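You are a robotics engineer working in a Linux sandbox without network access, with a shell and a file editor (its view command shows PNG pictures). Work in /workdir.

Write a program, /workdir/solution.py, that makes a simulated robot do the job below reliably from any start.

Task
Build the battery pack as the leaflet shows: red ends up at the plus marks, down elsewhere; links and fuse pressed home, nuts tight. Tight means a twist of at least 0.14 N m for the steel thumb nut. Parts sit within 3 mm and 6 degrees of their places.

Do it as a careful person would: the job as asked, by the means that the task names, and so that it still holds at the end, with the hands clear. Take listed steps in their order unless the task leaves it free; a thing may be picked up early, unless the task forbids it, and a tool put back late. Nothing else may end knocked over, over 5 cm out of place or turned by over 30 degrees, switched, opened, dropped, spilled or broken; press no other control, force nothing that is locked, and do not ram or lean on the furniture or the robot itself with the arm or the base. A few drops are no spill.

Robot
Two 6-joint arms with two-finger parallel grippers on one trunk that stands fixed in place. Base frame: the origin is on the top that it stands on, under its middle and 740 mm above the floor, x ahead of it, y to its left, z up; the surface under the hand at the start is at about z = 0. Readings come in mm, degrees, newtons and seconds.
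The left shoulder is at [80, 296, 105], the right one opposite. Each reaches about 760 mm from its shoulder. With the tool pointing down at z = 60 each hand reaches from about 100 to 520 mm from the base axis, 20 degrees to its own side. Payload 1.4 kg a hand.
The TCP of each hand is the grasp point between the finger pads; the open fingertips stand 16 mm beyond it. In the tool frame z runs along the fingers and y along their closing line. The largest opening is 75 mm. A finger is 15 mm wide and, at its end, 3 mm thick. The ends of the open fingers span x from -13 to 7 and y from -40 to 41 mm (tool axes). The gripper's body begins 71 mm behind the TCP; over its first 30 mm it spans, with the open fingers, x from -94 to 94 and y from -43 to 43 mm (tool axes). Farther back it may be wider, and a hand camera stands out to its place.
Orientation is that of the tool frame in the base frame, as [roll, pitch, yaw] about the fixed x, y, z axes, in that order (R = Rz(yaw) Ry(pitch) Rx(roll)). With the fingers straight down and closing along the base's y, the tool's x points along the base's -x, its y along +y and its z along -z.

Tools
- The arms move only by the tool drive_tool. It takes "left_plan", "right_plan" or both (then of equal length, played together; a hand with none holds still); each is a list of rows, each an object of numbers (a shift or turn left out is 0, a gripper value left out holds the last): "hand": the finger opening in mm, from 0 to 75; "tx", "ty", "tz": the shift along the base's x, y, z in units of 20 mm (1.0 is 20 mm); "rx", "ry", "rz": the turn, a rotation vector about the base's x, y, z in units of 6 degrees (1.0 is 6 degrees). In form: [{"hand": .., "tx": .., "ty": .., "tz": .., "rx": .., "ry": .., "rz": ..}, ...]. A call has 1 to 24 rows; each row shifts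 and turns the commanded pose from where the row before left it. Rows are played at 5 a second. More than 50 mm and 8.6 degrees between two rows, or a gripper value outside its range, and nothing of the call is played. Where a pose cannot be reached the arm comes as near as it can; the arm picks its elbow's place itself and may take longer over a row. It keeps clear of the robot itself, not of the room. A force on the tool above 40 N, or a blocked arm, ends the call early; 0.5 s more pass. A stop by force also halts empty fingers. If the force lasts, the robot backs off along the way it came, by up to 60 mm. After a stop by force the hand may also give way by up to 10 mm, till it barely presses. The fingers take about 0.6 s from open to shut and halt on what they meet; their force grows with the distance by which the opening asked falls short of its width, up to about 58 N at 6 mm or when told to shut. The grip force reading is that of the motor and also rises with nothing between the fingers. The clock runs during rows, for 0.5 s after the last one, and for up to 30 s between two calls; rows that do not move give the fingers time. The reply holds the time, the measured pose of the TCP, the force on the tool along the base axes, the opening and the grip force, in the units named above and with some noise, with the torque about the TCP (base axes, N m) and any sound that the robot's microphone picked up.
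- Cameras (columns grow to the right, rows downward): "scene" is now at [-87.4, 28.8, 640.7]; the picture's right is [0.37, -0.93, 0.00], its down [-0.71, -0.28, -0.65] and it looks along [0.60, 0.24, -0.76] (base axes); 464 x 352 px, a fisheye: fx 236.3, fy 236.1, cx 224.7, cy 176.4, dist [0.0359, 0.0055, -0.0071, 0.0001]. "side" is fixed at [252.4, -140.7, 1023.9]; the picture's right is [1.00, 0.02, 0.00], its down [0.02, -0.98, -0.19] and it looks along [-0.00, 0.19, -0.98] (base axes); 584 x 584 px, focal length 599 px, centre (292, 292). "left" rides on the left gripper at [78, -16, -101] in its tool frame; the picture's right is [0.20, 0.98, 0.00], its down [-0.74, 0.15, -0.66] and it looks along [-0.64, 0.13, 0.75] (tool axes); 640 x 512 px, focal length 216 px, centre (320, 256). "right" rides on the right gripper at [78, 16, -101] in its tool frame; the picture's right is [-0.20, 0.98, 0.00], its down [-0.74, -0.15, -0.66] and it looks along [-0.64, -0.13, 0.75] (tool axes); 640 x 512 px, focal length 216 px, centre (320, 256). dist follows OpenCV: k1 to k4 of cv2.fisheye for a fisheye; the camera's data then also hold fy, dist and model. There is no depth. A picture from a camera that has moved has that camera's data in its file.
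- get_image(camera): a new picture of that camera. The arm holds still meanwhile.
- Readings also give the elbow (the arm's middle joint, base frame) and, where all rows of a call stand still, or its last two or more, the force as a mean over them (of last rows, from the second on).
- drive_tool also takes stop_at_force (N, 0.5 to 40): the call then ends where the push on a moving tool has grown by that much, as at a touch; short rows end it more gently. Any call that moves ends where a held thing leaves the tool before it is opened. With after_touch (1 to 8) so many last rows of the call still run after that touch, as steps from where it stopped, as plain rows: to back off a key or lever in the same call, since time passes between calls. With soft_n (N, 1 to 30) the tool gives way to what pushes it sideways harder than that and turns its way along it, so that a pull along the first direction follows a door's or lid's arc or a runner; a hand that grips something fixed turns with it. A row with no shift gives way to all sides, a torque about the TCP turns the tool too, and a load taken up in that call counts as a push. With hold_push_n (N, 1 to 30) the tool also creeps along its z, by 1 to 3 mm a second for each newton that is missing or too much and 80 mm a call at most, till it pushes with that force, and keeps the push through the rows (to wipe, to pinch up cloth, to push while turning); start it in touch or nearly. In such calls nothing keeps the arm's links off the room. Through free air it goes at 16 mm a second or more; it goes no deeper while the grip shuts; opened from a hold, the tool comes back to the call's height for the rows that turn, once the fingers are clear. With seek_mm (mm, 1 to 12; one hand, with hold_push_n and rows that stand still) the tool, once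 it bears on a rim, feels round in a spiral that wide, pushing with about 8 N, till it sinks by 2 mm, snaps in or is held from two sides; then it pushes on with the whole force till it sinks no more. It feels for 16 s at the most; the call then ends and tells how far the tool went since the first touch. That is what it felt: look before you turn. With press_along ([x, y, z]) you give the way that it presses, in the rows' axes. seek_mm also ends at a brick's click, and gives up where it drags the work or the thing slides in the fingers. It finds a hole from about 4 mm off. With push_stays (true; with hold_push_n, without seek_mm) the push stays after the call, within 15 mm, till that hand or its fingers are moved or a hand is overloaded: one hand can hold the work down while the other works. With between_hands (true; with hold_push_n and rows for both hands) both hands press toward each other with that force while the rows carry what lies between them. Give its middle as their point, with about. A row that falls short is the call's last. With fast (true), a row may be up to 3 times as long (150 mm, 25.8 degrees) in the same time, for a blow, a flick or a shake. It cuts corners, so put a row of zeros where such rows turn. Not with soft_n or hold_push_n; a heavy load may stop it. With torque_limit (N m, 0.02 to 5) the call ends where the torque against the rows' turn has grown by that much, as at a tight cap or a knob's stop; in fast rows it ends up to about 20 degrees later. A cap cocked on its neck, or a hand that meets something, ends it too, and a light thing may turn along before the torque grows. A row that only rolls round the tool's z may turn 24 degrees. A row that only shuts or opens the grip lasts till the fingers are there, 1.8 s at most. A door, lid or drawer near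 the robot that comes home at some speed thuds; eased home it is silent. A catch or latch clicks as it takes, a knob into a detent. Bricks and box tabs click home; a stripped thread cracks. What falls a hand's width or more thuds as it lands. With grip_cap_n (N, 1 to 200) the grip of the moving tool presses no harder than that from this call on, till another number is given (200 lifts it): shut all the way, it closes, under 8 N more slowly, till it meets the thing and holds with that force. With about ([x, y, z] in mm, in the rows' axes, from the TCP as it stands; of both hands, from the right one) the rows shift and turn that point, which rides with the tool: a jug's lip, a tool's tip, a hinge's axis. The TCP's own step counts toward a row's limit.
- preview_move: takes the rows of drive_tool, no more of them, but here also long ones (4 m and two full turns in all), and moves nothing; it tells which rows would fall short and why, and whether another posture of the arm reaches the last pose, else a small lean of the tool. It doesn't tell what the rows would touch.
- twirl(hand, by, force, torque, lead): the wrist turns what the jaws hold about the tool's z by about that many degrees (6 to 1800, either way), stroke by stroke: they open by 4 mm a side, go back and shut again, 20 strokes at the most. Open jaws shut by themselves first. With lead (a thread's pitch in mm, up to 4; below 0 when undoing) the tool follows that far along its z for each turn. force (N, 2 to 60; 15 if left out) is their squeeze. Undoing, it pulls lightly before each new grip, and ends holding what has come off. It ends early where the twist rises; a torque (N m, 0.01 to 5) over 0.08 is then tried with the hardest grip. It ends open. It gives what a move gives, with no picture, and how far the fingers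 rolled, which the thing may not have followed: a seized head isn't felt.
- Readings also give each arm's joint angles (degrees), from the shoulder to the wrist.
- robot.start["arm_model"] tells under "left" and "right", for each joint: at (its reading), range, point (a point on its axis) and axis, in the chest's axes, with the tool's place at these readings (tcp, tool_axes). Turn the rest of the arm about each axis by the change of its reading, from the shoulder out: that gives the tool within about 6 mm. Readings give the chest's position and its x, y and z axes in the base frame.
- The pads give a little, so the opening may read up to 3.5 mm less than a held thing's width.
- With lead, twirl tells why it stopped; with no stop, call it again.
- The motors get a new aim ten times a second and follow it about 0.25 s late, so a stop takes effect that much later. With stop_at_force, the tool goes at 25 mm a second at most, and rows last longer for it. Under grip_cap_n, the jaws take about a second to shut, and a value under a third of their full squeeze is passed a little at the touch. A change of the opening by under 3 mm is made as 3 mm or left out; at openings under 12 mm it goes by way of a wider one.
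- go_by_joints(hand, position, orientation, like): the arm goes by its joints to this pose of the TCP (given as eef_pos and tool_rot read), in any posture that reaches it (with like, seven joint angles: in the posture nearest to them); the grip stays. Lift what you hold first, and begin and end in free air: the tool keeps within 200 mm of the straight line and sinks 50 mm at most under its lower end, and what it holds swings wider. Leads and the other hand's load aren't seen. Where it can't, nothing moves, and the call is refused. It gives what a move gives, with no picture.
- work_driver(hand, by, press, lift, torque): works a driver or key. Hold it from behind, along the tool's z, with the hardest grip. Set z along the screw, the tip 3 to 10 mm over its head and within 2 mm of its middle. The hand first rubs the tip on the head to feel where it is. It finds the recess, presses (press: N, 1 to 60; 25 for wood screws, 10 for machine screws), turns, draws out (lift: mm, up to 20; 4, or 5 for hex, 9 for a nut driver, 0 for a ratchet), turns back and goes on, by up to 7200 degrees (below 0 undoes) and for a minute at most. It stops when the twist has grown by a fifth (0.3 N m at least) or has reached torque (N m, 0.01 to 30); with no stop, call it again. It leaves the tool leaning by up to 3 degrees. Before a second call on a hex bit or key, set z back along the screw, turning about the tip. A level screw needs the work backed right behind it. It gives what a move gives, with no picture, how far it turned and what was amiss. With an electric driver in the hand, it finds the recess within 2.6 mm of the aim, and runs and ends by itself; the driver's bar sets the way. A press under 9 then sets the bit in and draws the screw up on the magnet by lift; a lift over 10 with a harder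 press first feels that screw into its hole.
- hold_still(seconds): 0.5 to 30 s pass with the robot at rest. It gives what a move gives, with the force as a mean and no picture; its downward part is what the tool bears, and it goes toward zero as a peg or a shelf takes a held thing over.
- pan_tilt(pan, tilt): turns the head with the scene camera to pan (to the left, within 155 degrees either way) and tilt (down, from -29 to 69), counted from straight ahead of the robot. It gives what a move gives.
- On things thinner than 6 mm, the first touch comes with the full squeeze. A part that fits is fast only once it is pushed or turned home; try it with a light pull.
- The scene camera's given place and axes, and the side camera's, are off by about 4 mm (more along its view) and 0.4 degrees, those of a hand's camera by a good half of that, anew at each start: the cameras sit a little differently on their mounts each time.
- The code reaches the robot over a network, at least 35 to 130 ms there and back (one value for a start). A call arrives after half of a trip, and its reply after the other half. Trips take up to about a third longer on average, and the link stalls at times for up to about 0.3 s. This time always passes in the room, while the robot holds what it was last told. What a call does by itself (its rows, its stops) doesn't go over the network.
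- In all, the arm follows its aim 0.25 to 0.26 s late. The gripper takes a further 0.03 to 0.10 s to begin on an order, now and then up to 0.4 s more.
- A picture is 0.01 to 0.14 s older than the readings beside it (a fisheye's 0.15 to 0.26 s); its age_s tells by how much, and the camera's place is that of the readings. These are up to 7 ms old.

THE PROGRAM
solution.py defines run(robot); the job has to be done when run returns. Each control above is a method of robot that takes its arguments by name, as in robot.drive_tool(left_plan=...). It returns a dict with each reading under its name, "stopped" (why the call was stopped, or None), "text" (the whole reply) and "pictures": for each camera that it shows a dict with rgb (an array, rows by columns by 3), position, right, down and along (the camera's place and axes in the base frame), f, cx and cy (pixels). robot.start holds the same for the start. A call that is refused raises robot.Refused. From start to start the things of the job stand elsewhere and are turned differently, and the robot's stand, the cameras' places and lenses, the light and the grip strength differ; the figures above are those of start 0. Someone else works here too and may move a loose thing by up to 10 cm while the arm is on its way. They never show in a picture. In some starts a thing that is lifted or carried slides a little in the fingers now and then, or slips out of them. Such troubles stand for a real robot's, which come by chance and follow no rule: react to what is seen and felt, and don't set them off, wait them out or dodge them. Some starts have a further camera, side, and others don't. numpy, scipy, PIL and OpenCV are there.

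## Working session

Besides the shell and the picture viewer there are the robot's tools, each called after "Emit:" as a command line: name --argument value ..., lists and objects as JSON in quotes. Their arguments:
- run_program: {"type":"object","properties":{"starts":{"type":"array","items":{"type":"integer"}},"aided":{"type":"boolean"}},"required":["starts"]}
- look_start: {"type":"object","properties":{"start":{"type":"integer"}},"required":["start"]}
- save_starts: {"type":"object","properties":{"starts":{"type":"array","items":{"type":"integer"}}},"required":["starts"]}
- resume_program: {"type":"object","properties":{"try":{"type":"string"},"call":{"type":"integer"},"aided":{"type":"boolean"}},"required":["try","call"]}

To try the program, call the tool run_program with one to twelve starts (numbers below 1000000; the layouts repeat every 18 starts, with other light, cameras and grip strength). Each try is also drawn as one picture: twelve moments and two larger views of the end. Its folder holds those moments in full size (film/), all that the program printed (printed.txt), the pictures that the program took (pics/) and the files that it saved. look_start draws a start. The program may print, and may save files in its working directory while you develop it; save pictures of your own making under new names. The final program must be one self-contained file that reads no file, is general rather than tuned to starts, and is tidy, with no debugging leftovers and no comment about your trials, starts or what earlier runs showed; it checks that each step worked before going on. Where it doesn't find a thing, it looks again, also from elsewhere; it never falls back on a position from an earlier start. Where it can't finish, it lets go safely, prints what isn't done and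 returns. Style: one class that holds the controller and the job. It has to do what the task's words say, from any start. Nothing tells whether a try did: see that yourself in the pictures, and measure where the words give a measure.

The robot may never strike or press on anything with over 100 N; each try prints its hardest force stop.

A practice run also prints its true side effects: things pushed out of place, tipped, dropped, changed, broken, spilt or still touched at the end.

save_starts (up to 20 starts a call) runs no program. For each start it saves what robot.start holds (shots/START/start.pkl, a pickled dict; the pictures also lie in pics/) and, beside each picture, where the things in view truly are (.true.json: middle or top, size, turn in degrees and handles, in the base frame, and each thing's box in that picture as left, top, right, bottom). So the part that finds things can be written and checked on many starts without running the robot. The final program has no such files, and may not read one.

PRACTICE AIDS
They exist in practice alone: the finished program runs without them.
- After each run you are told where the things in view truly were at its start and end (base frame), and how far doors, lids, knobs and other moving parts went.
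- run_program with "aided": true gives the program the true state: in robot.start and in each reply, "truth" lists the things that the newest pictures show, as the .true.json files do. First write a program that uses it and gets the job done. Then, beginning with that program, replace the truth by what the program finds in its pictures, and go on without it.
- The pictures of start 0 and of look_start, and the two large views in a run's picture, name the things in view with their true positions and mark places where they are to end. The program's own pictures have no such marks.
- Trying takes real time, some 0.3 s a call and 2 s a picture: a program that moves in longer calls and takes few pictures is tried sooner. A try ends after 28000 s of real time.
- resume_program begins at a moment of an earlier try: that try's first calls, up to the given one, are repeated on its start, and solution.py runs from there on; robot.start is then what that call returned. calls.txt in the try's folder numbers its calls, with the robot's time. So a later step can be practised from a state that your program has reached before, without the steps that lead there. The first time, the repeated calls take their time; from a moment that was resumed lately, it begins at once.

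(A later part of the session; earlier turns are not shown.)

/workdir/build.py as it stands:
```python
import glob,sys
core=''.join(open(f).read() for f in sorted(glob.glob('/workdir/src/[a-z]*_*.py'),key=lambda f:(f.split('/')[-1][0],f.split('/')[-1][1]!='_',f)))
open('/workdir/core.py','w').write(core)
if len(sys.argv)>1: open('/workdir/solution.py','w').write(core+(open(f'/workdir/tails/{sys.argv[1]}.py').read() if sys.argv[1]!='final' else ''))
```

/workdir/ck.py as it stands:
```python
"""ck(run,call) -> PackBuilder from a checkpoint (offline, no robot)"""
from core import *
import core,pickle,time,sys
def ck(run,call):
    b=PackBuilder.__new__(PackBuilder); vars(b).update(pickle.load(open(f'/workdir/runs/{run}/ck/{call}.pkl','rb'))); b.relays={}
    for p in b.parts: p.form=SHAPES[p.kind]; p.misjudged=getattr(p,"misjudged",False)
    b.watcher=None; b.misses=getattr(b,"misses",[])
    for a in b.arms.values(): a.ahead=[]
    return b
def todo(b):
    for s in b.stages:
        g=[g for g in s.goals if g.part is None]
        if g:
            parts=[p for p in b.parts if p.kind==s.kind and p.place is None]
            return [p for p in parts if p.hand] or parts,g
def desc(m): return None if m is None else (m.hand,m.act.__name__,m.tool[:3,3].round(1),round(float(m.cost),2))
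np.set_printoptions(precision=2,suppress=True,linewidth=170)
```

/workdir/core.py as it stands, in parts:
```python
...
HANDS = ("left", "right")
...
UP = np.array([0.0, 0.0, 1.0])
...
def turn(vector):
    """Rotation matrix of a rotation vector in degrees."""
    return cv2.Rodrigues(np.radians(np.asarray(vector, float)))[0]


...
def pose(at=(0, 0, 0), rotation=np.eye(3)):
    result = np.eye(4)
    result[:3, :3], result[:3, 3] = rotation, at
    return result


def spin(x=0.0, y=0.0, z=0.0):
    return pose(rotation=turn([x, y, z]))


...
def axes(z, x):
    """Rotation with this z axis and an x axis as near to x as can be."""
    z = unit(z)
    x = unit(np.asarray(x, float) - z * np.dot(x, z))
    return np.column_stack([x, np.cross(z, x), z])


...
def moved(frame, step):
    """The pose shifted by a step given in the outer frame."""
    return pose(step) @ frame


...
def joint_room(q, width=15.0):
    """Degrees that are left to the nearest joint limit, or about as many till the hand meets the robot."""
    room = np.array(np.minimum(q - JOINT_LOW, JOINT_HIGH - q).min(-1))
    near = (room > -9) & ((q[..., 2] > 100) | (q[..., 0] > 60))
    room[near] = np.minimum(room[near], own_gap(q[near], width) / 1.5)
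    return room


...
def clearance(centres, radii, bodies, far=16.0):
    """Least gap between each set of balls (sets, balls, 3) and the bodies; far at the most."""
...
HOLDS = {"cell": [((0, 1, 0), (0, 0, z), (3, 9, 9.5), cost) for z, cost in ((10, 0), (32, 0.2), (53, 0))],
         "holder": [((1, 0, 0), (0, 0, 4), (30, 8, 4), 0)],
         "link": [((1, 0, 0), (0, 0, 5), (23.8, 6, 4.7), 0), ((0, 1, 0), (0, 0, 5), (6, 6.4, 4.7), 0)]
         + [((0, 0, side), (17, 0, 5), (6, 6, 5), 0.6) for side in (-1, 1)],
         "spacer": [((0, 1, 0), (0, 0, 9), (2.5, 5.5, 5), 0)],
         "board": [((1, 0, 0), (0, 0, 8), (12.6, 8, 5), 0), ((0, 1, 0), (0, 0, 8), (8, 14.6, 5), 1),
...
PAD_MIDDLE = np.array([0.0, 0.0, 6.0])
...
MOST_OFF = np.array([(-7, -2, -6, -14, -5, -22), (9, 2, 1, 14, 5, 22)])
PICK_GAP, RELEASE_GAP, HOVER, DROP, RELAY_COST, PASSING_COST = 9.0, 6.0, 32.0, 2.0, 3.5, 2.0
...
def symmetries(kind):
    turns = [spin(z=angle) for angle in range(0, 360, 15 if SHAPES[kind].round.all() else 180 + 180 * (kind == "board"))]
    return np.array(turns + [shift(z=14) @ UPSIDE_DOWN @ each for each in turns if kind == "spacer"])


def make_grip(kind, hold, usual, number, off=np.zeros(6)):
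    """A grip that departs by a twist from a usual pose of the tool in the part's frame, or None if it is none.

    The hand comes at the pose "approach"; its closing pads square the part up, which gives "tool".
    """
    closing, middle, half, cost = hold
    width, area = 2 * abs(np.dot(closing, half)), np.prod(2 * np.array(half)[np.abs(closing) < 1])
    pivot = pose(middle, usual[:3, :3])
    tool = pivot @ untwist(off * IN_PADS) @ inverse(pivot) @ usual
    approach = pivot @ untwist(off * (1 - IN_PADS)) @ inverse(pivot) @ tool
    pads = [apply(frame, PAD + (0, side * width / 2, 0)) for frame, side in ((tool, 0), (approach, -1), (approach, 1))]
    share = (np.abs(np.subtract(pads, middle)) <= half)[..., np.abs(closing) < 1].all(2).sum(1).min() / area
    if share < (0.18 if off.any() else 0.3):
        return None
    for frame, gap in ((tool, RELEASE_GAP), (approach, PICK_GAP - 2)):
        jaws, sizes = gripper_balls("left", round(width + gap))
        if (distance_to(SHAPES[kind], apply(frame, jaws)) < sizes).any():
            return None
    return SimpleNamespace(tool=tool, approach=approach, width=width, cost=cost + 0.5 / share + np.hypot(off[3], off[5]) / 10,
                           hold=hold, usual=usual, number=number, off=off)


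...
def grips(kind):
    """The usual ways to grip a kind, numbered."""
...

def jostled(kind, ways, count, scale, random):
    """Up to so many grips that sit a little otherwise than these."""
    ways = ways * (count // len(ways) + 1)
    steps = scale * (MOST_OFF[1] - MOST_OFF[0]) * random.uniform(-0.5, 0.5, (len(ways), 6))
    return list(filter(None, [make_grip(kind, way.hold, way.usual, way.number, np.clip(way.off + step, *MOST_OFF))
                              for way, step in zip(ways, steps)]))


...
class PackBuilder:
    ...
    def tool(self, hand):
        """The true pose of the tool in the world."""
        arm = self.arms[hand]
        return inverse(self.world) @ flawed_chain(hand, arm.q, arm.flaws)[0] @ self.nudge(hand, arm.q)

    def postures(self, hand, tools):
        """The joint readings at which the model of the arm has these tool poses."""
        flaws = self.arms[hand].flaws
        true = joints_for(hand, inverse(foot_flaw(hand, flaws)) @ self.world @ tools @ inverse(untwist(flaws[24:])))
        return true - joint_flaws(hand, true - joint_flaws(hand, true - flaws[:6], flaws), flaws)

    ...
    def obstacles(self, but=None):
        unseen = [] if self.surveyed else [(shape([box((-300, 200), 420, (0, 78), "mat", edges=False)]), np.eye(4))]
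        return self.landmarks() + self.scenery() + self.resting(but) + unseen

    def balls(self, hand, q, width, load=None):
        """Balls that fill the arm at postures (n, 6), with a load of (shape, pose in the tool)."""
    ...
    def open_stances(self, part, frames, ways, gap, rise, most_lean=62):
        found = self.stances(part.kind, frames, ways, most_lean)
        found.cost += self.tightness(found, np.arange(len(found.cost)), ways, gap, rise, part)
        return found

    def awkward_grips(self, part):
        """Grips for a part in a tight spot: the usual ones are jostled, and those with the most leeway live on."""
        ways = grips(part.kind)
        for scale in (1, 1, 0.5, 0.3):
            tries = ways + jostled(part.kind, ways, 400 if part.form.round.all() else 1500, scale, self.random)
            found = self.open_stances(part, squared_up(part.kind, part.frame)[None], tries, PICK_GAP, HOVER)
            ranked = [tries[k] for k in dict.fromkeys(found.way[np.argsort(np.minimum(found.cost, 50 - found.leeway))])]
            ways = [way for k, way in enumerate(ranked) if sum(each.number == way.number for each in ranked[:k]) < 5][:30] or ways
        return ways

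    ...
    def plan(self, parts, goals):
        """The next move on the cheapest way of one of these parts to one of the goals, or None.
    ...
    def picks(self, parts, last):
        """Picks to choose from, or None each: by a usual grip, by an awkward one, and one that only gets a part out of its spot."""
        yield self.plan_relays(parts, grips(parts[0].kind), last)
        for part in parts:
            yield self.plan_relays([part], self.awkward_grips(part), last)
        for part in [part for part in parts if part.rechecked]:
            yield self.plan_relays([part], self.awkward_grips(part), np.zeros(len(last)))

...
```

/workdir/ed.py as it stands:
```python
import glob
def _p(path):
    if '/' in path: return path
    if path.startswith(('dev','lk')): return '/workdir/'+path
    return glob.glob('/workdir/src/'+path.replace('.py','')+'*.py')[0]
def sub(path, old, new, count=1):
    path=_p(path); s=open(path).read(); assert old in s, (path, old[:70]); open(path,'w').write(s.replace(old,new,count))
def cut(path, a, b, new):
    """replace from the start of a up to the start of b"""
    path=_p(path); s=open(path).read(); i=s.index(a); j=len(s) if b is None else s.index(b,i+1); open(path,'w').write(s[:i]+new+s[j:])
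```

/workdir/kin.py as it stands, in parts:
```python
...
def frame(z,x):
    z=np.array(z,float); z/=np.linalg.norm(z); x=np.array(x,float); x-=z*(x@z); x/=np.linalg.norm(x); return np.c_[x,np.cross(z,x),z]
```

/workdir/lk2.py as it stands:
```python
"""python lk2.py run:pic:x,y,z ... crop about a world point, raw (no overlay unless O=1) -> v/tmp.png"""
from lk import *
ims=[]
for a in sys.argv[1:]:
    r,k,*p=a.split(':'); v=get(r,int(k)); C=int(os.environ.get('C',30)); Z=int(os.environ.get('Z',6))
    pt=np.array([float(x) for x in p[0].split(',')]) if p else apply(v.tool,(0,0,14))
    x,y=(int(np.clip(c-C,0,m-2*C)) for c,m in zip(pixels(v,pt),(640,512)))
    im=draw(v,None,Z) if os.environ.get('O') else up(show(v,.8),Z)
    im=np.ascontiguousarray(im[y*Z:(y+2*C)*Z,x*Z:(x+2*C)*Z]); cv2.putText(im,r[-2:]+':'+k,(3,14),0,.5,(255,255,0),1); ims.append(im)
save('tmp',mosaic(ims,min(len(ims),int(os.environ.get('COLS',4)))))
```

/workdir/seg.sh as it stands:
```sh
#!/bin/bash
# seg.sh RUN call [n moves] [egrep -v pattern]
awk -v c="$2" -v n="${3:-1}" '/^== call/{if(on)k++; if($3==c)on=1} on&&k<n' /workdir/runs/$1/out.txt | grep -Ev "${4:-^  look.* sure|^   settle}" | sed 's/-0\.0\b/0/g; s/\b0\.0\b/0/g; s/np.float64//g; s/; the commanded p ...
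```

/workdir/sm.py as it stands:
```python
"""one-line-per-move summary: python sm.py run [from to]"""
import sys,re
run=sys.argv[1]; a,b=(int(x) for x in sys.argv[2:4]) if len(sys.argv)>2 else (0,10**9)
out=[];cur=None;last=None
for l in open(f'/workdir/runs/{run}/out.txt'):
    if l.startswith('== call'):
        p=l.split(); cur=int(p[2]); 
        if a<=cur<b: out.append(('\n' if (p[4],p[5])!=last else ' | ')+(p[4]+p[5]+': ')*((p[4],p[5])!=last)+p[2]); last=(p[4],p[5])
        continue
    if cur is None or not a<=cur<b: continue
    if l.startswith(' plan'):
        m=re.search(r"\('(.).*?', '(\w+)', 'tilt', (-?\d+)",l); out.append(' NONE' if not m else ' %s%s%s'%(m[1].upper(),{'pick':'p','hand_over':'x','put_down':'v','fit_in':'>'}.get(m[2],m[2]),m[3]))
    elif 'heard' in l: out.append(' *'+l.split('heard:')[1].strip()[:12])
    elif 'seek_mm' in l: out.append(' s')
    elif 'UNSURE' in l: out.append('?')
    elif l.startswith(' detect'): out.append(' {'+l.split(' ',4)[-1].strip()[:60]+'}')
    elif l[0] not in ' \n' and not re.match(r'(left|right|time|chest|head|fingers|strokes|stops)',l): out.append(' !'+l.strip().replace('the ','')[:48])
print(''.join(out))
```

```bash
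cd /workdir && cat src/e1_motion.py | sed -n 1,175p
```

```text
OUT_OF_REACH = "out of reach"


class Setback(Exception):
    """A step did not go as planned; the part is looked for and tried anew."""


class Lost(Setback):
    """A part is not where it was thought to be."""

    def __init__(self, part, reason):
        super().__init__(reason)
        self.part = part


def waypoints(poses, pace):
    """Poses on the straight ways between these, at most pace mm apart."""
    found = poses[:1]
    for start, end in zip(poses, poses[1:]):
        count = int(np.max(np.divide(apart(start, end), (pace, min(8, pace / 2))))) + 1
        found += [between(start, end, (k + 1) / count) for k in range(count)]
    return found


def rows_along(poses):
    """The rows of drive_tool that lead from the first of these poses through the others."""
    steps = [np.r_[(end - start)[:3, 3] / 20, angles(end[:3, :3] @ start[:3, :3].T) / 6] for start, end in zip(poses, poses[1:])]
    return [dict(zip(("tx", "ty", "tz", "rx", "ry", "rz"), step.tolist())) for step in steps]


class PackBuilder:
    """Drives both arms, keeps a model of the table and builds the pack."""

    def __init__(self, robot):
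        self.robot = robot
        self.random = np.random.default_rng(1)
        self.world, self.snaps, self.watcher = shift(320), 0, None
        self.arms = {hand: SimpleNamespace(
            flaws=np.zeros(len(FLAW_SPREAD)), flaw_cover=np.diag(FLAW_SPREAD ** 2), sightings=[], nudge=None,
            gains=[], part=None, ahead=[]) for hand in HANDS}
        self.note(robot.start)
        for hand, arm in self.arms.items():
            arm.given_mount = inverse(arm.read) @ camera_frame(robot.start["pictures"][hand])
            arm.mount = arm.given_mount
        self.plus = PLUS_LAYOUT
        self.base = base_shape(self.plus)
        self.leaflet = shift(145) @ spin(y=14)
        self.parts, self.stages, self.barred, self.misses, self.relays, self.surveyed = [], [], [], [], {}, False

    # ------------------------------------------------------------ where the arms are

    def note(self, reply):
        """Takes the readings from a reply of the robot."""
        self.reply, self.snaps = reply, self.snaps + ("heard: snap" in reply["text"])
        for hand, arm in self.arms.items():
            rotation = Rotation.from_euler("xyz", reply[hand + "_tool_rot"], degrees=True).as_matrix()
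            arm.read, arm.width = pose(reply[hand + "_eef_pos"], rotation), reply[hand + "_width"]
            arm.q = joints_for(hand, arm.read)
        return reply

    def nudge(self, hand, q):
        """What the last picture showed beyond the model of the arm; it fades as the arm moves on."""
        if self.arms[hand].nudge is None:
            return np.eye(4)
        there, miss = self.arms[hand].nudge
        return untwist(miss * np.exp(-np.sum((q - there) ** 2) / 35 ** 2))

    def tool(self, hand):
        """The true pose of the tool in the world."""
        arm = self.arms[hand]
        return inverse(self.world) @ flawed_chain(hand, arm.q, arm.flaws)[0] @ self.nudge(hand, arm.q)

    def postures(self, hand, tools):
        """The joint readings at which the model of the arm has these tool poses."""
        flaws = self.arms[hand].flaws
        true = joints_for(hand, inverse(foot_flaw(hand, flaws)) @ self.world @ tools @ inverse(untwist(flaws[24:])))
        return true - joint_flaws(hand, true - joint_flaws(hand, true - flaws[:6], flaws), flaws)

    def aimed(self, hand, tool):
        """The joint readings for a tool pose, allowing for what the last picture showed."""
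        return self.postures(hand, tool @ inverse(self.nudge(hand, self.postures(hand, tool))))

    def posture(self, hand, tool):
        q = self.aimed(hand, tool)
        if joint_room(q) < -2:
            raise Setback("the %s hand does not reach there" % hand)
        return q

    # ------------------------------------------------------------ what is in the way

    def landmarks(self):
        return [(form, np.eye(4)) for form in [self.base] + FIXTURE]

    def scenery(self):
        fixed = [(form, np.eye(4)) for form in [TABLE] + FITTINGS + ROOM]
        return fixed + [(LEAFLET, self.leaflet), (STAND, inverse(self.world))]

    def resting(self, but=None):
        """The parts that no hand holds."""
        return [(part.form, part.frame) for part in self.parts if part is not but and part.hand is None]

    def obstacles(self, but=None):
        unseen = [] if self.surveyed else [(shape([box((-300, 200), 420, (0, 78), "mat", edges=False)]), np.eye(4))]
        return self.landmarks() + self.scenery() + self.resting(but) + unseen

    def balls(self, hand, q, width, load=None):
        """Balls that fill the arm at postures (n, 6), with a load of (shape, pose in the tool)."""
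        tool, centres, lines = flawed_chain(hand, q, self.arms[hand].flaws)
        local, radii = gripper_balls(hand, round(width))
        if load is not None:
            points = load[0].points[::len(load[0].points) // 60 + 1]
            local, radii = np.vstack([local, apply(load[1], points)]), np.r_[radii, np.full(len(points), 1.5)]
        points = np.concatenate([apply(tool, local), arm_balls(centres, lines)[:, 3:]], 1)
        return apply(inverse(self.world), points), np.r_[radii, ARM_RADII[3:]]

    def load(self, hand):
        part = self.arms[hand].part
        return None if part is None else (part.form, part.in_hand)

    def gaps(self, hand, q, width, bodies):
        """Clearance of the arm with its load, at postures (n, 6), from the bodies and the other arm."""
        other = self.arms[OTHER[hand]]
        centres, radii = self.balls(hand, q, width, self.load(hand))
        gaps = clearance(centres, radii, bodies)
        for posture in [other.q] + other.ahead:
            (theirs,), their_radii = self.balls(OTHER[hand], posture[None], other.width, self.load(OTHER[hand]))
            near = ball_gaps(centres[:, ::6], radii[::6], theirs[::3], their_radii[::3]) < 130
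            gaps[near] = np.minimum(gaps[near], ball_gaps(centres[near], radii, theirs, their_radii))
        return gaps

    # ------------------------------------------------------------ moving

    def drive(self, hand, rows, **options):
        """Plays rows with one hand; returns why the robot stopped them, if it did."""
        try:
            reply = self.note(self.robot.drive_tool(**{hand + "_plan": rows}, **options))
        except self.robot.Refused as refusal:
            raise Setback("a move was refused: %s" % refusal) from refusal
        return reply["stopped"] or (OUT_OF_REACH if OUT_OF_REACH in reply["text"] else None)

    def follow(self, hand, postures, pace, width=None, **options):
        """Leads an arm through postures; returns why it was stopped, if it was.

        Where something holds the arm back, its aim is taken back toward where it is.
        """
        arm = self.arms[hand]
        poses = waypoints([arm.read, *chain(hand, np.array(postures))[0]], pace)
        for first in range(0, len(poses) - 1, 24):
            some = poses[first:first + 25]
            rows = rows_along(some)
            if width is not None and not first:
                rows[0]["hand"] = float(width)
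            stopped = self.drive(hand, rows, **options)
            if stopped:
                return stopped
            lag = apart(arm.read, some[-1])[0]
            if lag > 25:
                self.drive(hand, rows_along(waypoints([some[-1], between(some[-1], arm.read, min(1 - 20 / lag, 80 / lag))], 45)))
                return "held back"
        return None

    def steps(self, hand, start, goal, pace):
        """Postures on the straight line of the joints, about pace mm apart."""
        tools = chain(hand, np.linspace(start, goal, 7))[0]
        moves = twist(inverse(tools[:-1]) @ tools[1:])
        length = 6 * max(np.linalg.norm(moves[:, :3], axis=1).max(), 4 * np.linalg.norm(moves[:, 3:], axis=1).max())
        return np.linspace(start, goal, int(length / pace) + 2)[1:]

    def route(self, hand, goal, width):
        """Postures to pass on a way to the goal that keeps clear of everything."""
        start, bodies = self.arms[hand].q, self.obstacles()
        ends = np.array([start, goal])
        end_gaps, end_places = self.gaps(hand, ends, width, bodies), chain(hand, ends)[0][:, :3, 3]
```

```bash
cd /workdir && cat > /tmp/a.py <<'E'
import sys; sys.path.insert(0,'/workdir')
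from ck import *
rng=np.random.default_rng(0)
for c in (1371,):
    b=ck('031_start115',c); parts,g=todo(b); p=parts[0]
    tries=[]
    for hold in HOLDS['fuse']:
        closing,middle=hold[:2]; across=np.abs(closing)<1
        for ang in range(0,360,5):
            way=turn(np.multiply(closing,ang))@(-UP if across[2] else np.eye(3)[1]); R=axes(way,np.cross(closing,way)); u=pose(middle-R@PAD_MIDDLE,R)
            if min((p.frame@s@u)[2,2] for s in symmetries('fuse'))>-0.6: continue
            for _ in range(150):
                w=make_grip('fuse',hold,u,0,rng.uniform((-9,-2,-10,-20,-3,-25),(9,2,2,20,3,25)))
                if w: tries.append(w)
    f=b.open_stances(p,p.frame[None],tries,PICK_GAP,HOVER); print(c,len(tries),len(f.cost),np.isfinite(f.cost).sum())
    seen={}
    for k in np.argsort(np.minimum(f.cost,50-f.leeway)):
        w=tries[f.way[k]]; key=(w.hold[:2],f.hand[k],round(f.tool[k][0,2]*4))
        if key in seen: continue
        seen[key]=1; hand=HANDS[f.hand[k]]
        out=[]
        for h in (0,32):
            q=b.postures(hand,moved(f.tool[k:k+1],h*UP)); C,R=b.balls(hand,q,w.width+PICK_GAP); R=R+3*(R>12)
            cl=[clearance(C,R,[o],6.0)[0] for o in b.obstacles(p)]
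            out.append((joint_room(q,w.width+9).round(0)[0],{i:round(float(x),1) for i,x in enumerate(cl) if x<1}))
        print(' ',hand,w.hold[:2],'z',f.tool[k][:3,2],'x',f.tool[k][:3,0],f.leeway[k].round(1),out)
E
python /tmp/a.py | sed 's/np.float64//g'
```

```text
1371 16694 603 0
  right ((0, 0, 1), (0, 0, 2)) z [-0.54  0.05 -0.84] x [-0.84  0.06  0.55] -0.7 [((10.0), {1: -0.1, 3: -0.7}), ((8.0), {})]
  right ((0, 0, 1), (0, 0, 2)) z [-0.18 -0.15 -0.97] x [-0.95  0.26  0.14] -2.1 [((18.0), {1: -2.1}), ((15.0), {})]
  right ((0, 0, 1), (0, 0, 2)) z [ 0.12 -0.19 -0.97] x [-0.97  0.21 -0.16] -2.3 [((6.0), {1: -2.3, 13: -1.7}), ((6.0), {13: -1.5})]
  right ((0, 0, 1), (0, 0, 2)) z [ 0.19 -0.24 -0.95] x [-0.95  0.2  -0.24] -4.2 [((5.0), {1: -4.1, 4: -4.2, 13: -3.5}), ((4.0), {13: -3.5})]
  left ((0, 0, 1), (0, 0, 2)) z [ 0.31 -0.25 -0.92] x [-0.95 -0.17 -0.28] -7.0 [((6.0), {4: -4.1, 13: -40.8}), ((2.0), {13: -32.8})]
  right ((1, 0, 0), (0, 0, -1)) z [ 0.11 -0.37 -0.92] x [-0.03 -0.93  0.37] -7.3 [((2.0), {1: -4.9, 4: -3.2, 13: -21.3}), ((2.0), {13: -1.3})]
  left ((1, 0, 0), (0, 0, -1)) z [ 0.07 -0.68 -0.73] x [ 0.12  0.73 -0.67] -7.3 [((2.0), {1: -5.2, 4: -6.9, 13: -27.2}), ((11.0), {13: -18.6})]
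  left ((1, 0, 0), (0, 0, 6)) z [ 0.09 -0.65 -0.75] x [ 0.03  0.76 -0.65] -7.3 [((2.0), {1: -5.0, 4: -2.3, 13: -25.5}), ((12.0), {13: -14.0})]
  right ((1, 0, 0), (0, 0, 6)) z [ 0.13 -0.47 -0.88] x [ 0.06 -0.88  0.48] -7.9 [((2.0), {1: -5.2, 4: -4.1, 13: -18.4}), ((4.0), {})]
  right ((1, 0, 0), (0, 0, 6)) z [ 0.12 -0.2  -0.97] x [ 0.03 -0.98  0.21] -8.0 [((3.0), {1: -4.5, 4: -1.8, 13: -26.7}), ((1.0), {13: -4.6})]
  left ((1, 0, 0), (0, 0, 6)) z [-0.14 -0.68 -0.72] x [ 0.14  0.71 -0.7 ] -11.8 [((11.0), {1: -4.8, 4: -0.4, 13: -11.8}), ((16.0), {13: -0.4})]
  left ((1, 0, 0), (0, 0, -1)) z [-0.14 -0.64 -0.76] x [ 0.08  0.76 -0.65] -13.7 [((10.0), {1: -5.6, 4: -6.8, 13: -13.7}), ((15.0), {13: -5.5})]
  right ((1, 0, 0), (0, 0, -1)) z [ 0.18  0.5  -0.85] x [-0.38  0.83  0.41] -18.0 [((0.0), {1: -3.7, 4: -6.5, 13: -23.8}), ((-9.0), {13: -23.8})]
  left ((1, 0, 0), (0, 0, -1)) z [ 0.13 -0.49 -0.86] x [-0.03  0.87 -0.5 ] -34.6 [((2.0), {1: -4.6, 4: -2.5, 13: -34.6}), ((12.0), {13: -28.6})]
```

```bash
cd /workdir && cat > /tmp/a.py <<'E'
import sys; sys.path.insert(0,'/workdir')
from ck import *
rng=np.random.default_rng(0)
b=ck('031_start115',1371); parts,g=todo(b); p=parts[0]
for yaw in (-30,-15,0,15,30):
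    row=[]
    for lean in (-10,0,10,20,30):
        T=pose((-143,-154,18),(spin(z=yaw)@spin(y=180+lean))[:3,:3]); row.append(joint_room(b.postures('right',T)).round(0))
    print(yaw,row,T[:3,2],T[:3,0])
for c in (1371,1515,1590,1735):
    b=ck('031_start115',c); parts,g=todo(b); p=parts[0]
    ways = grips('fuse')
    for scale in (1, 1, 0.5, 0.5,0.3,0.3,0.2,0.1):
        tries = ways + jostled('fuse', ways, 1500, scale, rng)
        f = b.open_stances(p, p.frame[None], tries, PICK_GAP, HOVER)
        o=np.argsort(np.minimum(f.cost, 50 - f.leeway))
        ranked = [tries[k] for k in dict.fromkeys(f.way[o])]
        ways = [way for k, way in enumerate(ranked) if sum(each.number == way.number for each in ranked[:k]) < 5][:30] or ways
        k=o[0]; w=tries[f.way[k]]; print(c,scale,len(tries),len(f.cost),w.number,f.tool[k][:3,2],f.tool[k][:3,1],f.leeway[k].round(1),f.cost[k].round(1),w.off.round(1))
E
python /tmp/a.py | sed 's/np.float64//g'
```

```text
-30 [(-0.0), (5.0), (11.0), (18.0), (21.0)] [-0.43  0.25 -0.87] [-0.75  0.43  0.5 ]
-15 [(2.0), (5.0), (7.0), (12.0), (14.0)] [-0.48  0.13 -0.87] [-0.84  0.22  0.5 ]
0 [(-9.0), (-9.0), (-4.0), (2.0), (7.0)] [-0.5   0.   -0.87] [-0.87  0.    0.5 ]
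15 [(-23.0), (-22.0), (-15.0), (-7.0), (1.0)] [-0.48 -0.13 -0.87] [-0.84 -0.22  0.5 ]
30 [(-30.0), (-34.0), (-23.0), (-12.0), (-4.0)] [-0.43 -0.25 -0.87] [-0.75 -0.43  0.5 ]
1371 1 1046 18 133 [-0.07 -0.09 -0.99] [ 0.41  0.9  -0.11] -2.8 inf [-5.5 -1.2  1.  12.9 -3.  17.2]
1371 1 832 458 136 [-0.41  0.07 -0.91] [ 0.21  0.98 -0.02] -0.7 inf [-0.9 -2.  -0.7  7.2  5.   6.5]
1371 0.5 1003 988 136 [-0.41  0.06 -0.91] [ 0.19  0.98 -0.02] -0.6 inf [-0.8 -0.3 -0.9  7.5  5.   5.5]
1371 0.5 869 843 136 [-0.4   0.13 -0.91] [0.3  0.95 0.01] -0.3 inf [ 1.   0.4  0.1  3.7  5.  10.9]
1371 0.3 888 888 136 [-0.4   0.13 -0.91] [0.3  0.95 0.01] -0.3 inf [ 1.   0.4  0.1  3.7  5.  10.9]
1371 0.3 914 914 136 [-0.4   0.08 -0.91] [ 0.21  0.98 -0.01] -0.3 inf [-0.1  0.1 -0.4  6.7  5.   6.5]
1371 0.2 987 987 120 [-0.38  0.2  -0.9 ] [0.36 0.93 0.05] -0.1 inf [-0.8  1.7 -1.4  0.3  5.  13.5]
1371 0.1 995 995 120 [-0.38  0.2  -0.9 ] [0.36 0.93 0.05] -0.1 inf [-0.6  1.7 -1.4  0.2  5.  13.4]
1515 1 1027 6 120 [-0.37  0.18 -0.91] [0.41 0.91 0.01] -2.7 inf [-0.8 -1.6  1.   3.5  3.  19.1]
1515 1 810 414 120 [-0.42  0.04 -0.91] [ 0.17  0.99 -0.03] -2.1 inf [ 1. -2.  1. 11.  5.  6.]
1515 0.5 995 972 120 [-0.39  0.03 -0.92] [ 0.22  0.97 -0.06] -1.5 inf [-1.4 -1.9 -0.5 11.6  2.7  9.3]
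1515 0.5 852 842 120 [-0.39  0.03 -0.92] [ 0.19  0.98 -0.04] -1.0 inf [-1.4  1.  -0.3 11.4  3.1  7.5]
1515 0.3 966 966 120 [-0.38  0.08 -0.92] [ 0.25  0.97 -0.02] -0.9 inf [-0.   1.4  0.5  9.   2.9 10.5]
1515 0.3 919 919 120 [-0.38  0.08 -0.92] [ 0.25  0.97 -0.02] -0.9 inf [-0.   1.4  0.5  9.   2.9 10.5]
1515 0.2 968 968 120 [-0.35  0.33 -0.88] [0.5  0.86 0.12] -0.5 inf [-2.7  1.  -2.5 -4.5  4.9 22. ]
1515 0.1 996 996 120 [-0.4   0.1  -0.91] [ 0.24  0.97 -0.  ] -0.3 inf [0.5 1.8 0.2 8.1 4.  9.6]
1590 1 1054 10 119 [-0.26  0.05 -0.96] [ 0.4   0.92 -0.06] -2.9 inf [-5.6 -0.6 -1.4  9.3  0.1 19.2]
1590 1 806 383 132 [-0.02 -0.03 -1.  ] [ 0.44  0.9  -0.03] -1.9 inf [-1.8  0.9  1.  14.   5.  17.5]
1590 0.5 1149 1140 132 [-0.02 -0.03 -1.  ] [ 0.44  0.9  -0.03] -1.9 inf [-1.8  0.9  1.  14.   5.  17.5]
1590 0.5 1004 991 132 [-0.02 -0.03 -1.  ] [ 0.44  0.9  -0.03] -1.9 inf [-1.8  0.9  1.  14.   5.  17.5]
1590 0.3 1088 1088 136 [-0.31 -0.04 -0.95] [ 0.22  0.97 -0.11] -1.3 inf [-1.2  1.8  0.  14.  -2.1 10.6]
1590 0.3 1058 1058 120 [-0.41  0.02 -0.91] [ 0.14  0.99 -0.04] -1.3 inf [-0.5 -1.6 -0.3 11.9  5.   4.8]
1590 0.2 1011 1011 120 [-0.41  0.02 -0.91] [ 0.14  0.99 -0.04] -1.3 inf [-0.5 -1.6 -0.3 11.9  5.   4.8]
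1590 0.1 1057 1057 120 [-0.36  0.28 -0.89] [0.46 0.88 0.1 ] -1.0 inf [-2.8 -0.6 -2.4 -2.3  5.  20.5]
1735 1 1082 14 119 [-0.21 -0.08 -0.97] [ 0.31  0.94 -0.15] -2.7 inf [-2.1 -1.1  1.  13.6 -4.5 14.2]
1735 1 726 441 116 [ 0.01 -0.09 -1.  ] [ 0.41  0.91 -0.08] -1.8 inf [-2.6  0.4  1.  14.   1.9 14.9]
1735 0.5 1074 1065 136 [-0.38  0.23 -0.9 ] [0.4  0.92 0.06] -1.0 inf [-2.2  1.3 -2.1 -0.8  5.  15.7]
1735 0.5 951 930 136 [-0.4   0.17 -0.9 ] [0.38 0.93 0.01] -0.9 inf [ 1.2 -1.9  0.7  2.6  5.  15.6]
1735 0.3 1009 1009 136 [-0.39  0.19 -0.9 ] [0.35 0.94 0.04] -0.2 inf [-0.6  1.5 -1.2  1.3  5.  13.4]
1735 0.3 860 860 136 [-0.39  0.19 -0.9 ] [0.35 0.94 0.04] -0.2 inf [-0.6  1.5 -1.2  1.3  5.  13.4]
1735 0.2 922 922 136 [-0.41  0.09 -0.91] [0.22 0.98 0.  ] 0.2 inf [ 0.5  1.4 -0.4  6.2  5.   7. ]
1735 0.1 1063 1063 136 [-0.41  0.12 -0.9 ] [0.25 0.97 0.01] 0.2 inf [ 0.8  1.4 -0.3  4.8  5.   8.3]
```

```bash
cd /workdir && cat > /tmp/x.py <<'E'
import sys; sys.path.insert(0,'/workdir')
from ed import *
sub('d_','''def make_grip(kind, hold, usual, number, off=np.zeros(6)):
    """A grip that departs by a twist from a usual pose of the tool in the part's frame, or None if it is none.

    The hand comes at the pose "approach"; its closing pads square the part up, which gives "tool".
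''','''def make_grip(kind, hold, usual, number, off=np.zeros(6), least=0.3):
    """A grip that departs by a twist from a usual pose of the tool in the part's frame, or None if it is none.

    The pads have to cover this least share of the zone that they pinch. The hand comes at the pose
    "approach"; its closing pads square the part up, which gives "tool".
''')
sub('d_','if share < (0.18 if off.any() else 0.3):','if share < least:')
sub('d_','def jostled(kind, ways, count, scale, random):','def jostled(kind, ways, count, scale, least, random):')
sub('d_','np.clip(way.off + step, *MOST_OFF))','np.clip(way.off + step, *MOST_OFF), least)')
sub('e3_','def awkward_grips(self, part):','def awkward_grips(self, part, least):')
sub('e3_','else 1500, scale, self.random)','else 1500, scale, least, self.random)')
sub('e3_','self.awkward_grips(part), last)','self.awkward_grips(part, 0.18), last)')
sub('e3_','self.awkward_grips(part), np.zeros','self.awkward_grips(part, 0.05), np.zeros')
E
python /tmp/x.py; python build.py mix;  cat > /tmp/a.py <<'E'
import sys; sys.path.insert(0,'/workdir')
from ck import *
for c in (1371,1443,1515,1590,1661,1735,1811,1881,1952,2026,2101):
    b=ck('031_start115',c); parts,g=todo(b); t=time.time(); m=b.plan(parts,g); print(c,parts[0].frame[:3,0],desc(m),m and (m.grip.number,m.grip.off,m.grip.cost,m.tool[:3,2]),round(time.time()-t))
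E
python /tmp/a.py| sed 's/np.float64//g; s/array//g'
```

```text
1371 [-0.88  0.19 -0.43] None None 6
1443 [-0.78  0.17 -0.61] ('right', 'pick', ([-137.1, -153.3,   22.6]), 3.09) (121, ([ 3.94,  2.  , -4.42,  6.54, -5.  ,  9.9 ]), (3.234766840446958), ([-0.45,  0.08, -0.89])) 5
1515 [-0.88  0.2  -0.42] None None 5
1590 [-0.88  0.19 -0.43] None None 5
1661 [-0.88  0.2  -0.44] None None 5
1735 [-0.89  0.19 -0.42] ('right', 'pick', ([-134.6, -155.3,   24. ]), 5.23) (136, ([-2.5 ,  0.2 , -3.3 ,  7.18,  4.73,  4.34]), (7.338409850757061), ([-0.41,  0.07, -0.91])) 4
1811 [-0.9   0.19 -0.38] ('right', 'pick', ([-136.7, -156.2,   22.7]), 3.88) (136, ([-0.22, -0.4 , -1.52,  4.62,  5.  ,  3.61]), (4.335860364202994), ([-0.45,  0.12, -0.89])) 5
1881 [-0.74  0.16 -0.66] ('right', 'pick', ([-139. , -154.4,   22. ]), 3.53) (121, ([ 5.62,  0.47, -3.73,  6.6 ,  0.36,  9.87]), (3.409532809109222), ([-0.48,  0.09, -0.88])) 6
1952 [-0.89  0.18 -0.41] ('right', 'pick', ([-139.3, -151.1,   22.4]), 4.73) (120, ([ 1.85,  2.  ,  0.07, 14.  ,  4.77, -5.84]), (6.183600509331484), ([-0.43, -0.09, -0.9 ])) 5
2026 [-0.88  0.19 -0.43] ('right', 'pick', ([-137.2, -152.8,   23.2]), 5.38) (136, ([-0.06,  1.69, -1.26, 10.78,  5.  ,  4.56]), (7.6707487303538535), ([-0.41,  0.03, -0.91])) 5
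2101 [-0.88  0.22 -0.42] None None 5
```

```bash
cd /workdir && echo /workdir/runs/031_start115/ck/1371.pkl > resume.txt
```

```text
(no output)
```

Emit:
resume_program --try "031_start115" --call 1371 --aided true

```text
start 115: the program ran to its end; ended at 3883 s after 910 calls; force stops 0; side effects: none; picture: runs/032_start115/film.png
truly, at the start (base frame, mm): light blue lithium cell middle [286.0, 180.0, 33.0], turned -74.0 degrees; light blue lithium cell middle [266.0, 10.0, 43.0], turned 2.0 degrees; light blue lithium cell middle [172.0, 28.0, 43.0], turned -132.0 degrees; light blue lithium cell middle [222.0, 15.0, 43.0], turned -90.0 degrees; light blue lithium cell middle [308.0, 117.0, 43.0], turned -90.0 degrees; light blue lithium cell middle [400.0, 120.0, 43.0], turned 99.0 degrees; light blue lithium cell middle [396.0, 35.0, 43.0], turned -169.0 degrees; light blue lithium cell middle [310.0, 39.0, 43.0], turned -10.0 degrees; white cell holder middle [203.0, -110.0, 22.0], turned -90.0 degrees; black spacer middle [417.0, -310.0, 7.0], turned -151.0 degrees; black spacer middle [426.0, -125.0, 7.0], turned 38.0 degrees; protection board middle [375.0, -110.0, 25.0], turned -90.0 degrees; orange link middle [333.0, -353.0, 17.0], turned 22.0 degrees; orange link middle [238.0, -303.0, 17.0], turned -95.0 degrees; orange link middle [271.0, -429.0, 7.0], turned 168.0 degrees; steel thumb nut middle [284.0, -222.0, 17.0], turned 102.0 degrees
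truly, at the end (base frame, mm): light blue lithium cell middle [313.0, -68.0, 50.0], turned 133.0 degrees; light blue lithium cell middle [313.0, -97.0, 50.0], turned -13.0 degrees; light blue lithium cell middle [277.0, -124.0, 50.0], turned -163.0 degrees; light blue lithium cell middle [312.0, -152.0, 50.0], turned -119.0 degrees; light blue lithium cell middle [276.0, -152.0, 50.0], turned 12.0 degrees; light blue lithium cell middle [313.0, -124.0, 50.0], turned -71.0 degrees; light blue lithium cell middle [277.0, -96.0, 50.0], turned -87.0 degrees; light blue lithium cell middle [278.0, -68.0, 50.0], turned -12.0 degrees; white cell holder middle [295.0, -110.0, 78.0], turned -91.0 degrees; black spacer middle [297.0, -38.0, 89.0], turned -103.0 degrees; black spacer middle [295.0, -182.0, 89.0], turned 10.0 degrees; protection board middle [296.0, -110.0, 103.0], turned -91.0 degrees; orange link middle [294.0, -152.0, 84.0], turned 89.0 degrees; orange link middle [295.0, -96.0, 84.0], turned 89.0 degrees; orange link middle [296.0, -68.0, 84.0], turned -92.0 degrees; steel thumb nut middle [296.0, -38.0, 105.0], turned 89.0 degrees
calls 2281 pics 375 sim 3882 cpu 218 wait 1329
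```

```bash
cd /workdir; python sm.py 032_start115 | tail -1 | cut -c1-2500
```

```text
fuse1: 1371 NONE !Trying anew: no way to handle fuse. {1s fu[-141 -156 7]0.61t}? {2s fu[-141 -156 7]0.57t}? {2s fu[-141 -156 6]0.59t} | 1445 NONE !Trying anew: no way to handle fuse. {2s fu[-141 -156 6]0.59t}? {2s fu[-141 -156 8]0.54t}? {2s fu[-142 -156 9]0.58t} | 1520 Rp-28 !Trying anew: right hand missed fuse. {1s fu[-141 -158 3]0.54} {2s fu[-141 -159 3]0.51}? {3s fu[-141 -158 3]0.50} | 1609 NONE !Trying anew: no way to handle fuse. {1s fu[-141 -158 3]0.50} {2s fu[-141 -158 3]0.50}?? {2s fu[-141 -158 3]0.45} | 1683 NONE !Trying anew: no way to handle fuse. {2s fu[-141 -158 3]0.56} {2s fu[-141 -158 3]0.57}? {3s fu[-141 -158 3]0.56} | 1763 NONE !Trying anew: no way to handle fuse. {2s fu[-141 -158 3]0.56} {2s fu[-141 -158 3]0.47}? {1s fu[-141 -158 3]0.57} | 1836 NONE !Trying anew: no way to handle fuse. {2s fu[-141 -158 3]0.56} {2s fu[-141 -158 3]0.46} {2s fu[-141 -158 3]0.56} | 1910 NONE !Trying anew: no way to handle fuse. {1s fu[-141 -158 3]0.53}? {2s fu[-141 -158 3]0.52}? {3s fu[-141 -158 3]0.49} | 1984 NONE !Trying anew: no way to handle fuse. {1s fu[-141 -158 3]0.52} {2s fu[-141 -158 3]0.49}? {2s fu[-141 -158 3]0.53} | 2058 NONE !Trying anew: no way to handle fuse. {1s fu[-141 -158 3]0.54} {2s fu[-141 -158 1]0.53t}? {2s fu[-141 -158 2]0.49t} | 2133 NONE !Trying anew: no way to handle fuse. {2s fu[-141 -158 3]0.56t} {2s fu[-141 -158 3]0.56}?? {2s fu[-141 -158 3]0.46} | 2211 NONE !Trying anew: no way to handle fuse. {1s fu[-141 -158 3]0.51} {4s fu[-141 -158 3]0.55} {2s fu[-141 -158 3]0.48} !Not done: fuse.
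```

```bash
cd /workdir && cp old/src031/d_grips.py src/d_grips.py && sed -n 175,281p src/e1_motion.py; W=170 ./seg.sh 032_start115 1609 1 XXX | head -12
```

```text
        end_gaps, end_places = self.gaps(hand, ends, width, bodies), chain(hand, ends)[0][:, :3, 3]
        end_rooms = joint_room(ends, width)

        def clear(q):
            away = np.linalg.norm(chain(hand, q)[0][:, None, :3, 3] - end_places, axis=2)
            needed = np.minimum(margin, (end_gaps - 1.5 + margin * away / 110).min(1))
            needed_room = np.minimum(margin / 2 - 1, (end_rooms - 0.5 + margin * away / 200).min(1))
            return (self.gaps(hand, q, width, bodies) >= needed) & (joint_room(q, width) >= needed_room)

        def length(a, b):
            return np.linalg.norm((a - b) * (1, 1, 0.8, 0.6, 0.6, 0.4), axis=-1)

        def onward(here):
            for k, node in enumerate(nodes):
                yield (length(here, node) + 3, 1.5 * length(node, goal), k or None,
                       lambda node=node: node if clear(self.steps(hand, here, node, 9)).all() else None)

        middle = (start + goal) / 2
        lifts = [(0, -lift, bend * lift, tip * lift, 0, 0) for lift in (7, 15, 28) for bend, tip in ((0, 0), (-0.8, 1))]
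        above = [joints_for(hand, moved(chain(hand, ends)[0], height * UP)) for height in (25, 60, 110)]
        for margin in (13, 9, 5):
            if clear(self.steps(hand, start, goal, 9)).all():
                return [goal]
            scatter = self.random.normal(size=(100, 6)) * (22, 20, 20, 25, 20, 25)
            nodes = np.vstack([q + lifts for q in (start, middle, goal)] + above + [
                PARKED, middle - (0, 20, 10, 0, 0, 0) + scatter[:60], start + scatter[60:80] / 2, goal + scatter[80:] / 2])
            nodes = nodes[joint_room(nodes) > 1]
            nodes = np.vstack([goal, nodes[clear(nodes)]])
            found = cheapest(start, onward, 300)
            if found is not None:
                return found[1]
        raise Setback("no clear way for the %s hand" % hand)

    def travel(self, hand, goal, width=None):
        """Takes the arm through free air to a posture, slowly where that is tight, setting the opening on the way."""
        arm, watcher, self.watcher = self.arms[hand], self.watcher, None
        if watcher == OTHER[hand]:
            self.park(watcher)
        if width is None and np.abs(goal - arm.q).max() < 1:
            return
        for stride in (3, 1):
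            widest, path = max(arm.width, width or 0), []
            stops = [arm.q] + self.route(hand, goal, widest)
            for start, end in zip(stops, stops[1:]):
                steps = self.steps(hand, start, end, 12)
                tight = self.gaps(hand, steps, widest, self.obstacles()) < 12
                path += [*steps[tight | (np.arange(len(steps))[::-1] % stride == 0)], end]
            stopped = self.follow(hand, path, 45, width)
            if stopped in (None, OUT_OF_REACH) and np.abs(goal - arm.q).max() < 5:
                return
            if arm.part:
                self.check_hold(hand)
        raise Setback("the %s hand did not get through: %s" % (hand, stopped))

    def slide(self, hand, tool, pace=10, **options):
        """Moves the tool along a straight line; returns why it was stopped, if it was."""
        start = self.tool(hand)
        count = int(apart(start, tool)[0] / 25) + 1
        path = [self.posture(hand, between(start, tool, (k + 1) / count)) for k in range(count)]
        return self.follow(hand, path, pace, **options)

    def press(self, hand, force, rows=8, **options):
        """Pushes straight down with this force, eases off and takes back most of the bend that is left in the wrist."""
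        arm, tool = self.arms[hand], self.tool(hand)
        ends = chain(hand, self.postures(hand, np.array([tool, moved(tool, -5 * UP)])))[0][:, :3, 3]
        way, before = unit(ends[1] - ends[0]).tolist(), arm.q
        self.drive(hand, [{}] * rows, hold_push_n=force, press_along=way, **options)
        if force > 6:
            self.drive(hand, [{}] * 4, hold_push_n=3, press_along=way)
        unbent = np.r_[arm.q[:3], before[1:4].sum() - arm.q[1:3].sum(), before[4:]]
        bend = (arm.read - chain(hand, unbent)[0])[:3, 3]
        if np.linalg.norm(bend) > 10:
            self.drive(hand, rows_along(waypoints([arm.read, moved(arm.read, bend - 5 * unit(bend))], 6)[:25]))

    def settle(self, hand, tool, across=0.5, along=1.0, point=(0, 0, TIP)):
        """Nudges the tool, against the friction of the joints, till a point of it is this near across and in height.

        Returns whether something is in the way.
        """
        before, strain, asked = np.inf, 0.0, self.tool(hand)[:3, 3]
        for _ in range(6):
            now = self.tool(hand)
            miss = apply(now, point) - apply(tool, point)
            size = np.linalg.norm(miss)
            if np.hypot(*miss[:2]) < across and abs(miss[2]) < along and apart(now, tool)[1] < 0.4 + across / 2:
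                break
            strain += size * (size > max(1.8, 0.75 * before))
            if strain > 9:
                self.slide(hand, moved(now, now[:3, 3] - asked))
                return True
            aim = between(now, tool, 1 if size > 2.5 else 0.65)
            if self.slide(hand, aim):
                return apart(self.tool(hand), tool)[0] > 2 * across + 1
            before, asked = size, asked + aim[:3, 3] - now[:3, 3]
        return False

    def back_off(self, hand):
        """Draws a hand straight back till its arm is well clear of the room."""
        arm = self.arms[hand]
        q = joints_for(hand, np.array([moved(arm.read, (-back, 0, 0)) for back in range(0, 121, 20)]))
        clear = self.gaps(hand, q, arm.width, self.scenery()).argmax()
        if clear:
            self.follow(hand, q[1:clear + 2], 21)

    def park(self, hand):
        if np.abs(self.arms[hand].q - PARKED).max() > 4:
            self.travel(hand, PARKED)
== call 1609 t=2435 fuse 1 cpu 59 MB 347
plan 3.6s None
Trying anew: no way to handle the fuse.
look 97 r sure 0.87/395 [-1.0 -0.6 0.4 0 -0.1 0] tcp [-122.7 -185.5 89.0]
look 98 r sure 0.88/387 [0 0.5 -0.3 0.1 0.1 -0.1] tcp [-90.8 -196.3 73.2]
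look 99 r sure 0.89/515 [-0.4 0.8 0.4 -0.1 0.2 -0.2] tcp [-105.6 -222.8 58.2]
standing 3 WRONG fuse e0.01/65 o0.00 BAD [0 0 0] 0.0deg 
detect 3 views 1s fu[-141 -158 3]0.50
look 100 l sure 0.93/377 [-0.4 -0.3 -0.2 0 -0.1 -0.1] tcp [-177.1 -43.1 133.6]
look 101 r sure 0.89/189 [0.2 -0.1 -0.1 0.1 0.1 -0.1] tcp [-10.3 -258.9 114.8]
look 102 r sure 0.88/443 [-0.8 -0.3 0.1 -0.1 0 0.1] tcp [-103.0 -90.7 105.1]
look 103 r sure 0.90/530 [-0.5 -0.2 -0.1 -0.1 -0.1 0] tcp [-91.7 -91.7 117.2]
```

```bash
cd /workdir && sed -n '/def detect/,$p' src/e2_look.py; sed -n 1,88p devjob.py | cut -c1-220 | grep -n -E "plan|act" 
```

```text
    def detect(self, views, kinds, rechecked=False):
        """Adds the parts that are missing from the model and that these views show."""
        for kind in kinds:
            missing = NEEDED[kind] - sum(part.kind == kind for part in self.parts)
            if missing > 0:
                bodies = self.landmarks()[:1] + self.landmarks()[2:] + [(form, np.eye(4)) for form in FITTINGS] + self.resting()
                others = self.landmarks() + self.scenery() + self.resting()
                self.parts += [
                    SimpleNamespace(kind=kind, form=SHAPES[kind], frame=fit.frame, flat=fit.flat, doubtful=fit.misgiving > 0.1,
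                                    score=fit.merit, rechecked=rechecked, hand=None, place=None, regrips=0, slid=False, misjudged=False)
                    for fit in search(kind, views, bodies, others, self.free_place, self.misgiving, missing, self.random)]
22:    def plan(o,self,parts,goals,*a,**k):
24:        print(' plan %.1fs'%(time.process_time()-t),None if m is None else (m.hand,m.act.__name__,'tilt',tilt(m.tool),f1(m.tool[:3,3]),'cost %.1f'%m.cost,hasattr(m,'grip') and 'w%.0f'%m.grip.width+' awkward'*bool(np.any(
70:                self.note(tap.drive_tool(**{hand+'_plan':[{'rz':-.4},{},{}]})); print('   ramp',k,self.reply[hand+'_torque'],self.reply[hand+'_ft_force'],self.reply[hand+'_tool_rot'][2])
88:        if n in('advance','plan','look','sight','follow_load','settle','drive','detect','standing','tighten','roll','fasten','follow'): wrap(n,f)
```

```bash
cd /workdir && C=30 Z=5 O=1 python lk2.py 032_start115:97:-141,-158,3 032_start115:98:-141,-158,3 032_start115:99:-141,-158,3 032_start115:102:-141,-158,3; grep -n -A22 "^def merit_of" src/c2_find.py; grep -n -A14 "^LOOKS" src/*.py | cut -c1-190
```

```text
256:def merit_of(kind, edges, paint):
257-    """How good a fit is, from its edges and its paint. Steel is hardly known by its colour."""
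258-    return np.average([edges, paint], weights=(4 if kind == "nut" else 1, 1))
259-
260-
261-def views_of(point, radius, views, bodies, count):
262-    """The views that best show a ball about a point: near, whole, unhidden and from different sides."""
263-    ranked, ball = [], point + radius * np.vstack([np.zeros(3), np.eye(3)[:2], -np.eye(3)[:2]])
264-    for view in views:
265-        ways = ball - view.frame[:3, 3]
266-        ranges, inside = np.linalg.norm(ways, axis=1), in_picture(view, pixels(view, ball), 5)
267-        if inside[0]:
268-            shown = inside & (trace(bodies + view.own, view.frame[:3, 3], unit(ways))[0] > ranges - 12 - radius / 2)
269-            cost = (ways[0] @ view.frame[:3, 2] + 2 * ranges[0]) * (3 - 2 * shown.mean() + 0.3 * (not view.sure))
270-            ranked += [[cost, unit(ways[0]), view]] * bool(shown.any())
271-    chosen = []
272-    while ranked and len(chosen) < count:
273-        _, way, view = ranked.pop(int(np.argmin([entry[0] for entry in ranked])))
274-        chosen.append(view)
275-        for entry in ranked:
276-            entry[0] *= 1 + 0.6 * np.exp(-np.sum((entry[1] - way) ** 2) / 0.3 ** 2)
277-    return chosen
278-
src/c2_find.py:22:LOOKS = {"holder": looks("white", (0, 0, 6), (35, 150), [UPRIGHT], 8),
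src/c2_find.py-23-         "board": looks("green", (0, 0, 2), (20, 120), [UPRIGHT, spin(y=25), spin(y=-25)], 8),
src/c2_find.py-24-         "cell": looks("red", (0, 0, 60), (5, 26), [UPRIGHT, SIDEWAYS, UPSIDE_DOWN], 15),
src/c2_find.py-25-         "link": looks("orange", (0, 0, 4), (9, 45), [SIDEWAYS, UPSIDE_DOWN, UPRIGHT] + LEANING, 15),
src/c2_find.py-26-         "fuse": looks("fuse", (0, 0, 4), (6, 24), [SIDEWAYS, UPSIDE_DOWN] + LEANING, 20),
src/c2_find.py-27-         "spacer": looks("black", (0, 0, 7), (7, 20), [UPRIGHT, SIDEWAYS], 25),
src/c2_find.py-28-         "nut": looks("steel", (0, 0, 9), (7, 26), [UPRIGHT, SIDEWAYS, UPSIDE_DOWN], 20)}
src/c2_find.py-29-
src/c2_find.py-30-
src/c2_find.py-31-def middle_of(form):
src/c2_find.py-32-    return (form.least + form.most) / 2
src/c2_find.py-33-
src/c2_find.py-34-
src/c2_find.py-35-def ways_to_lie(kind, step):
src/c2_find.py-36-    upright_rod = [SHAPES[kind].round.all() and abs(rest[2, 2]) > 0.99 for rest in LOOKS[kind].rests]
```

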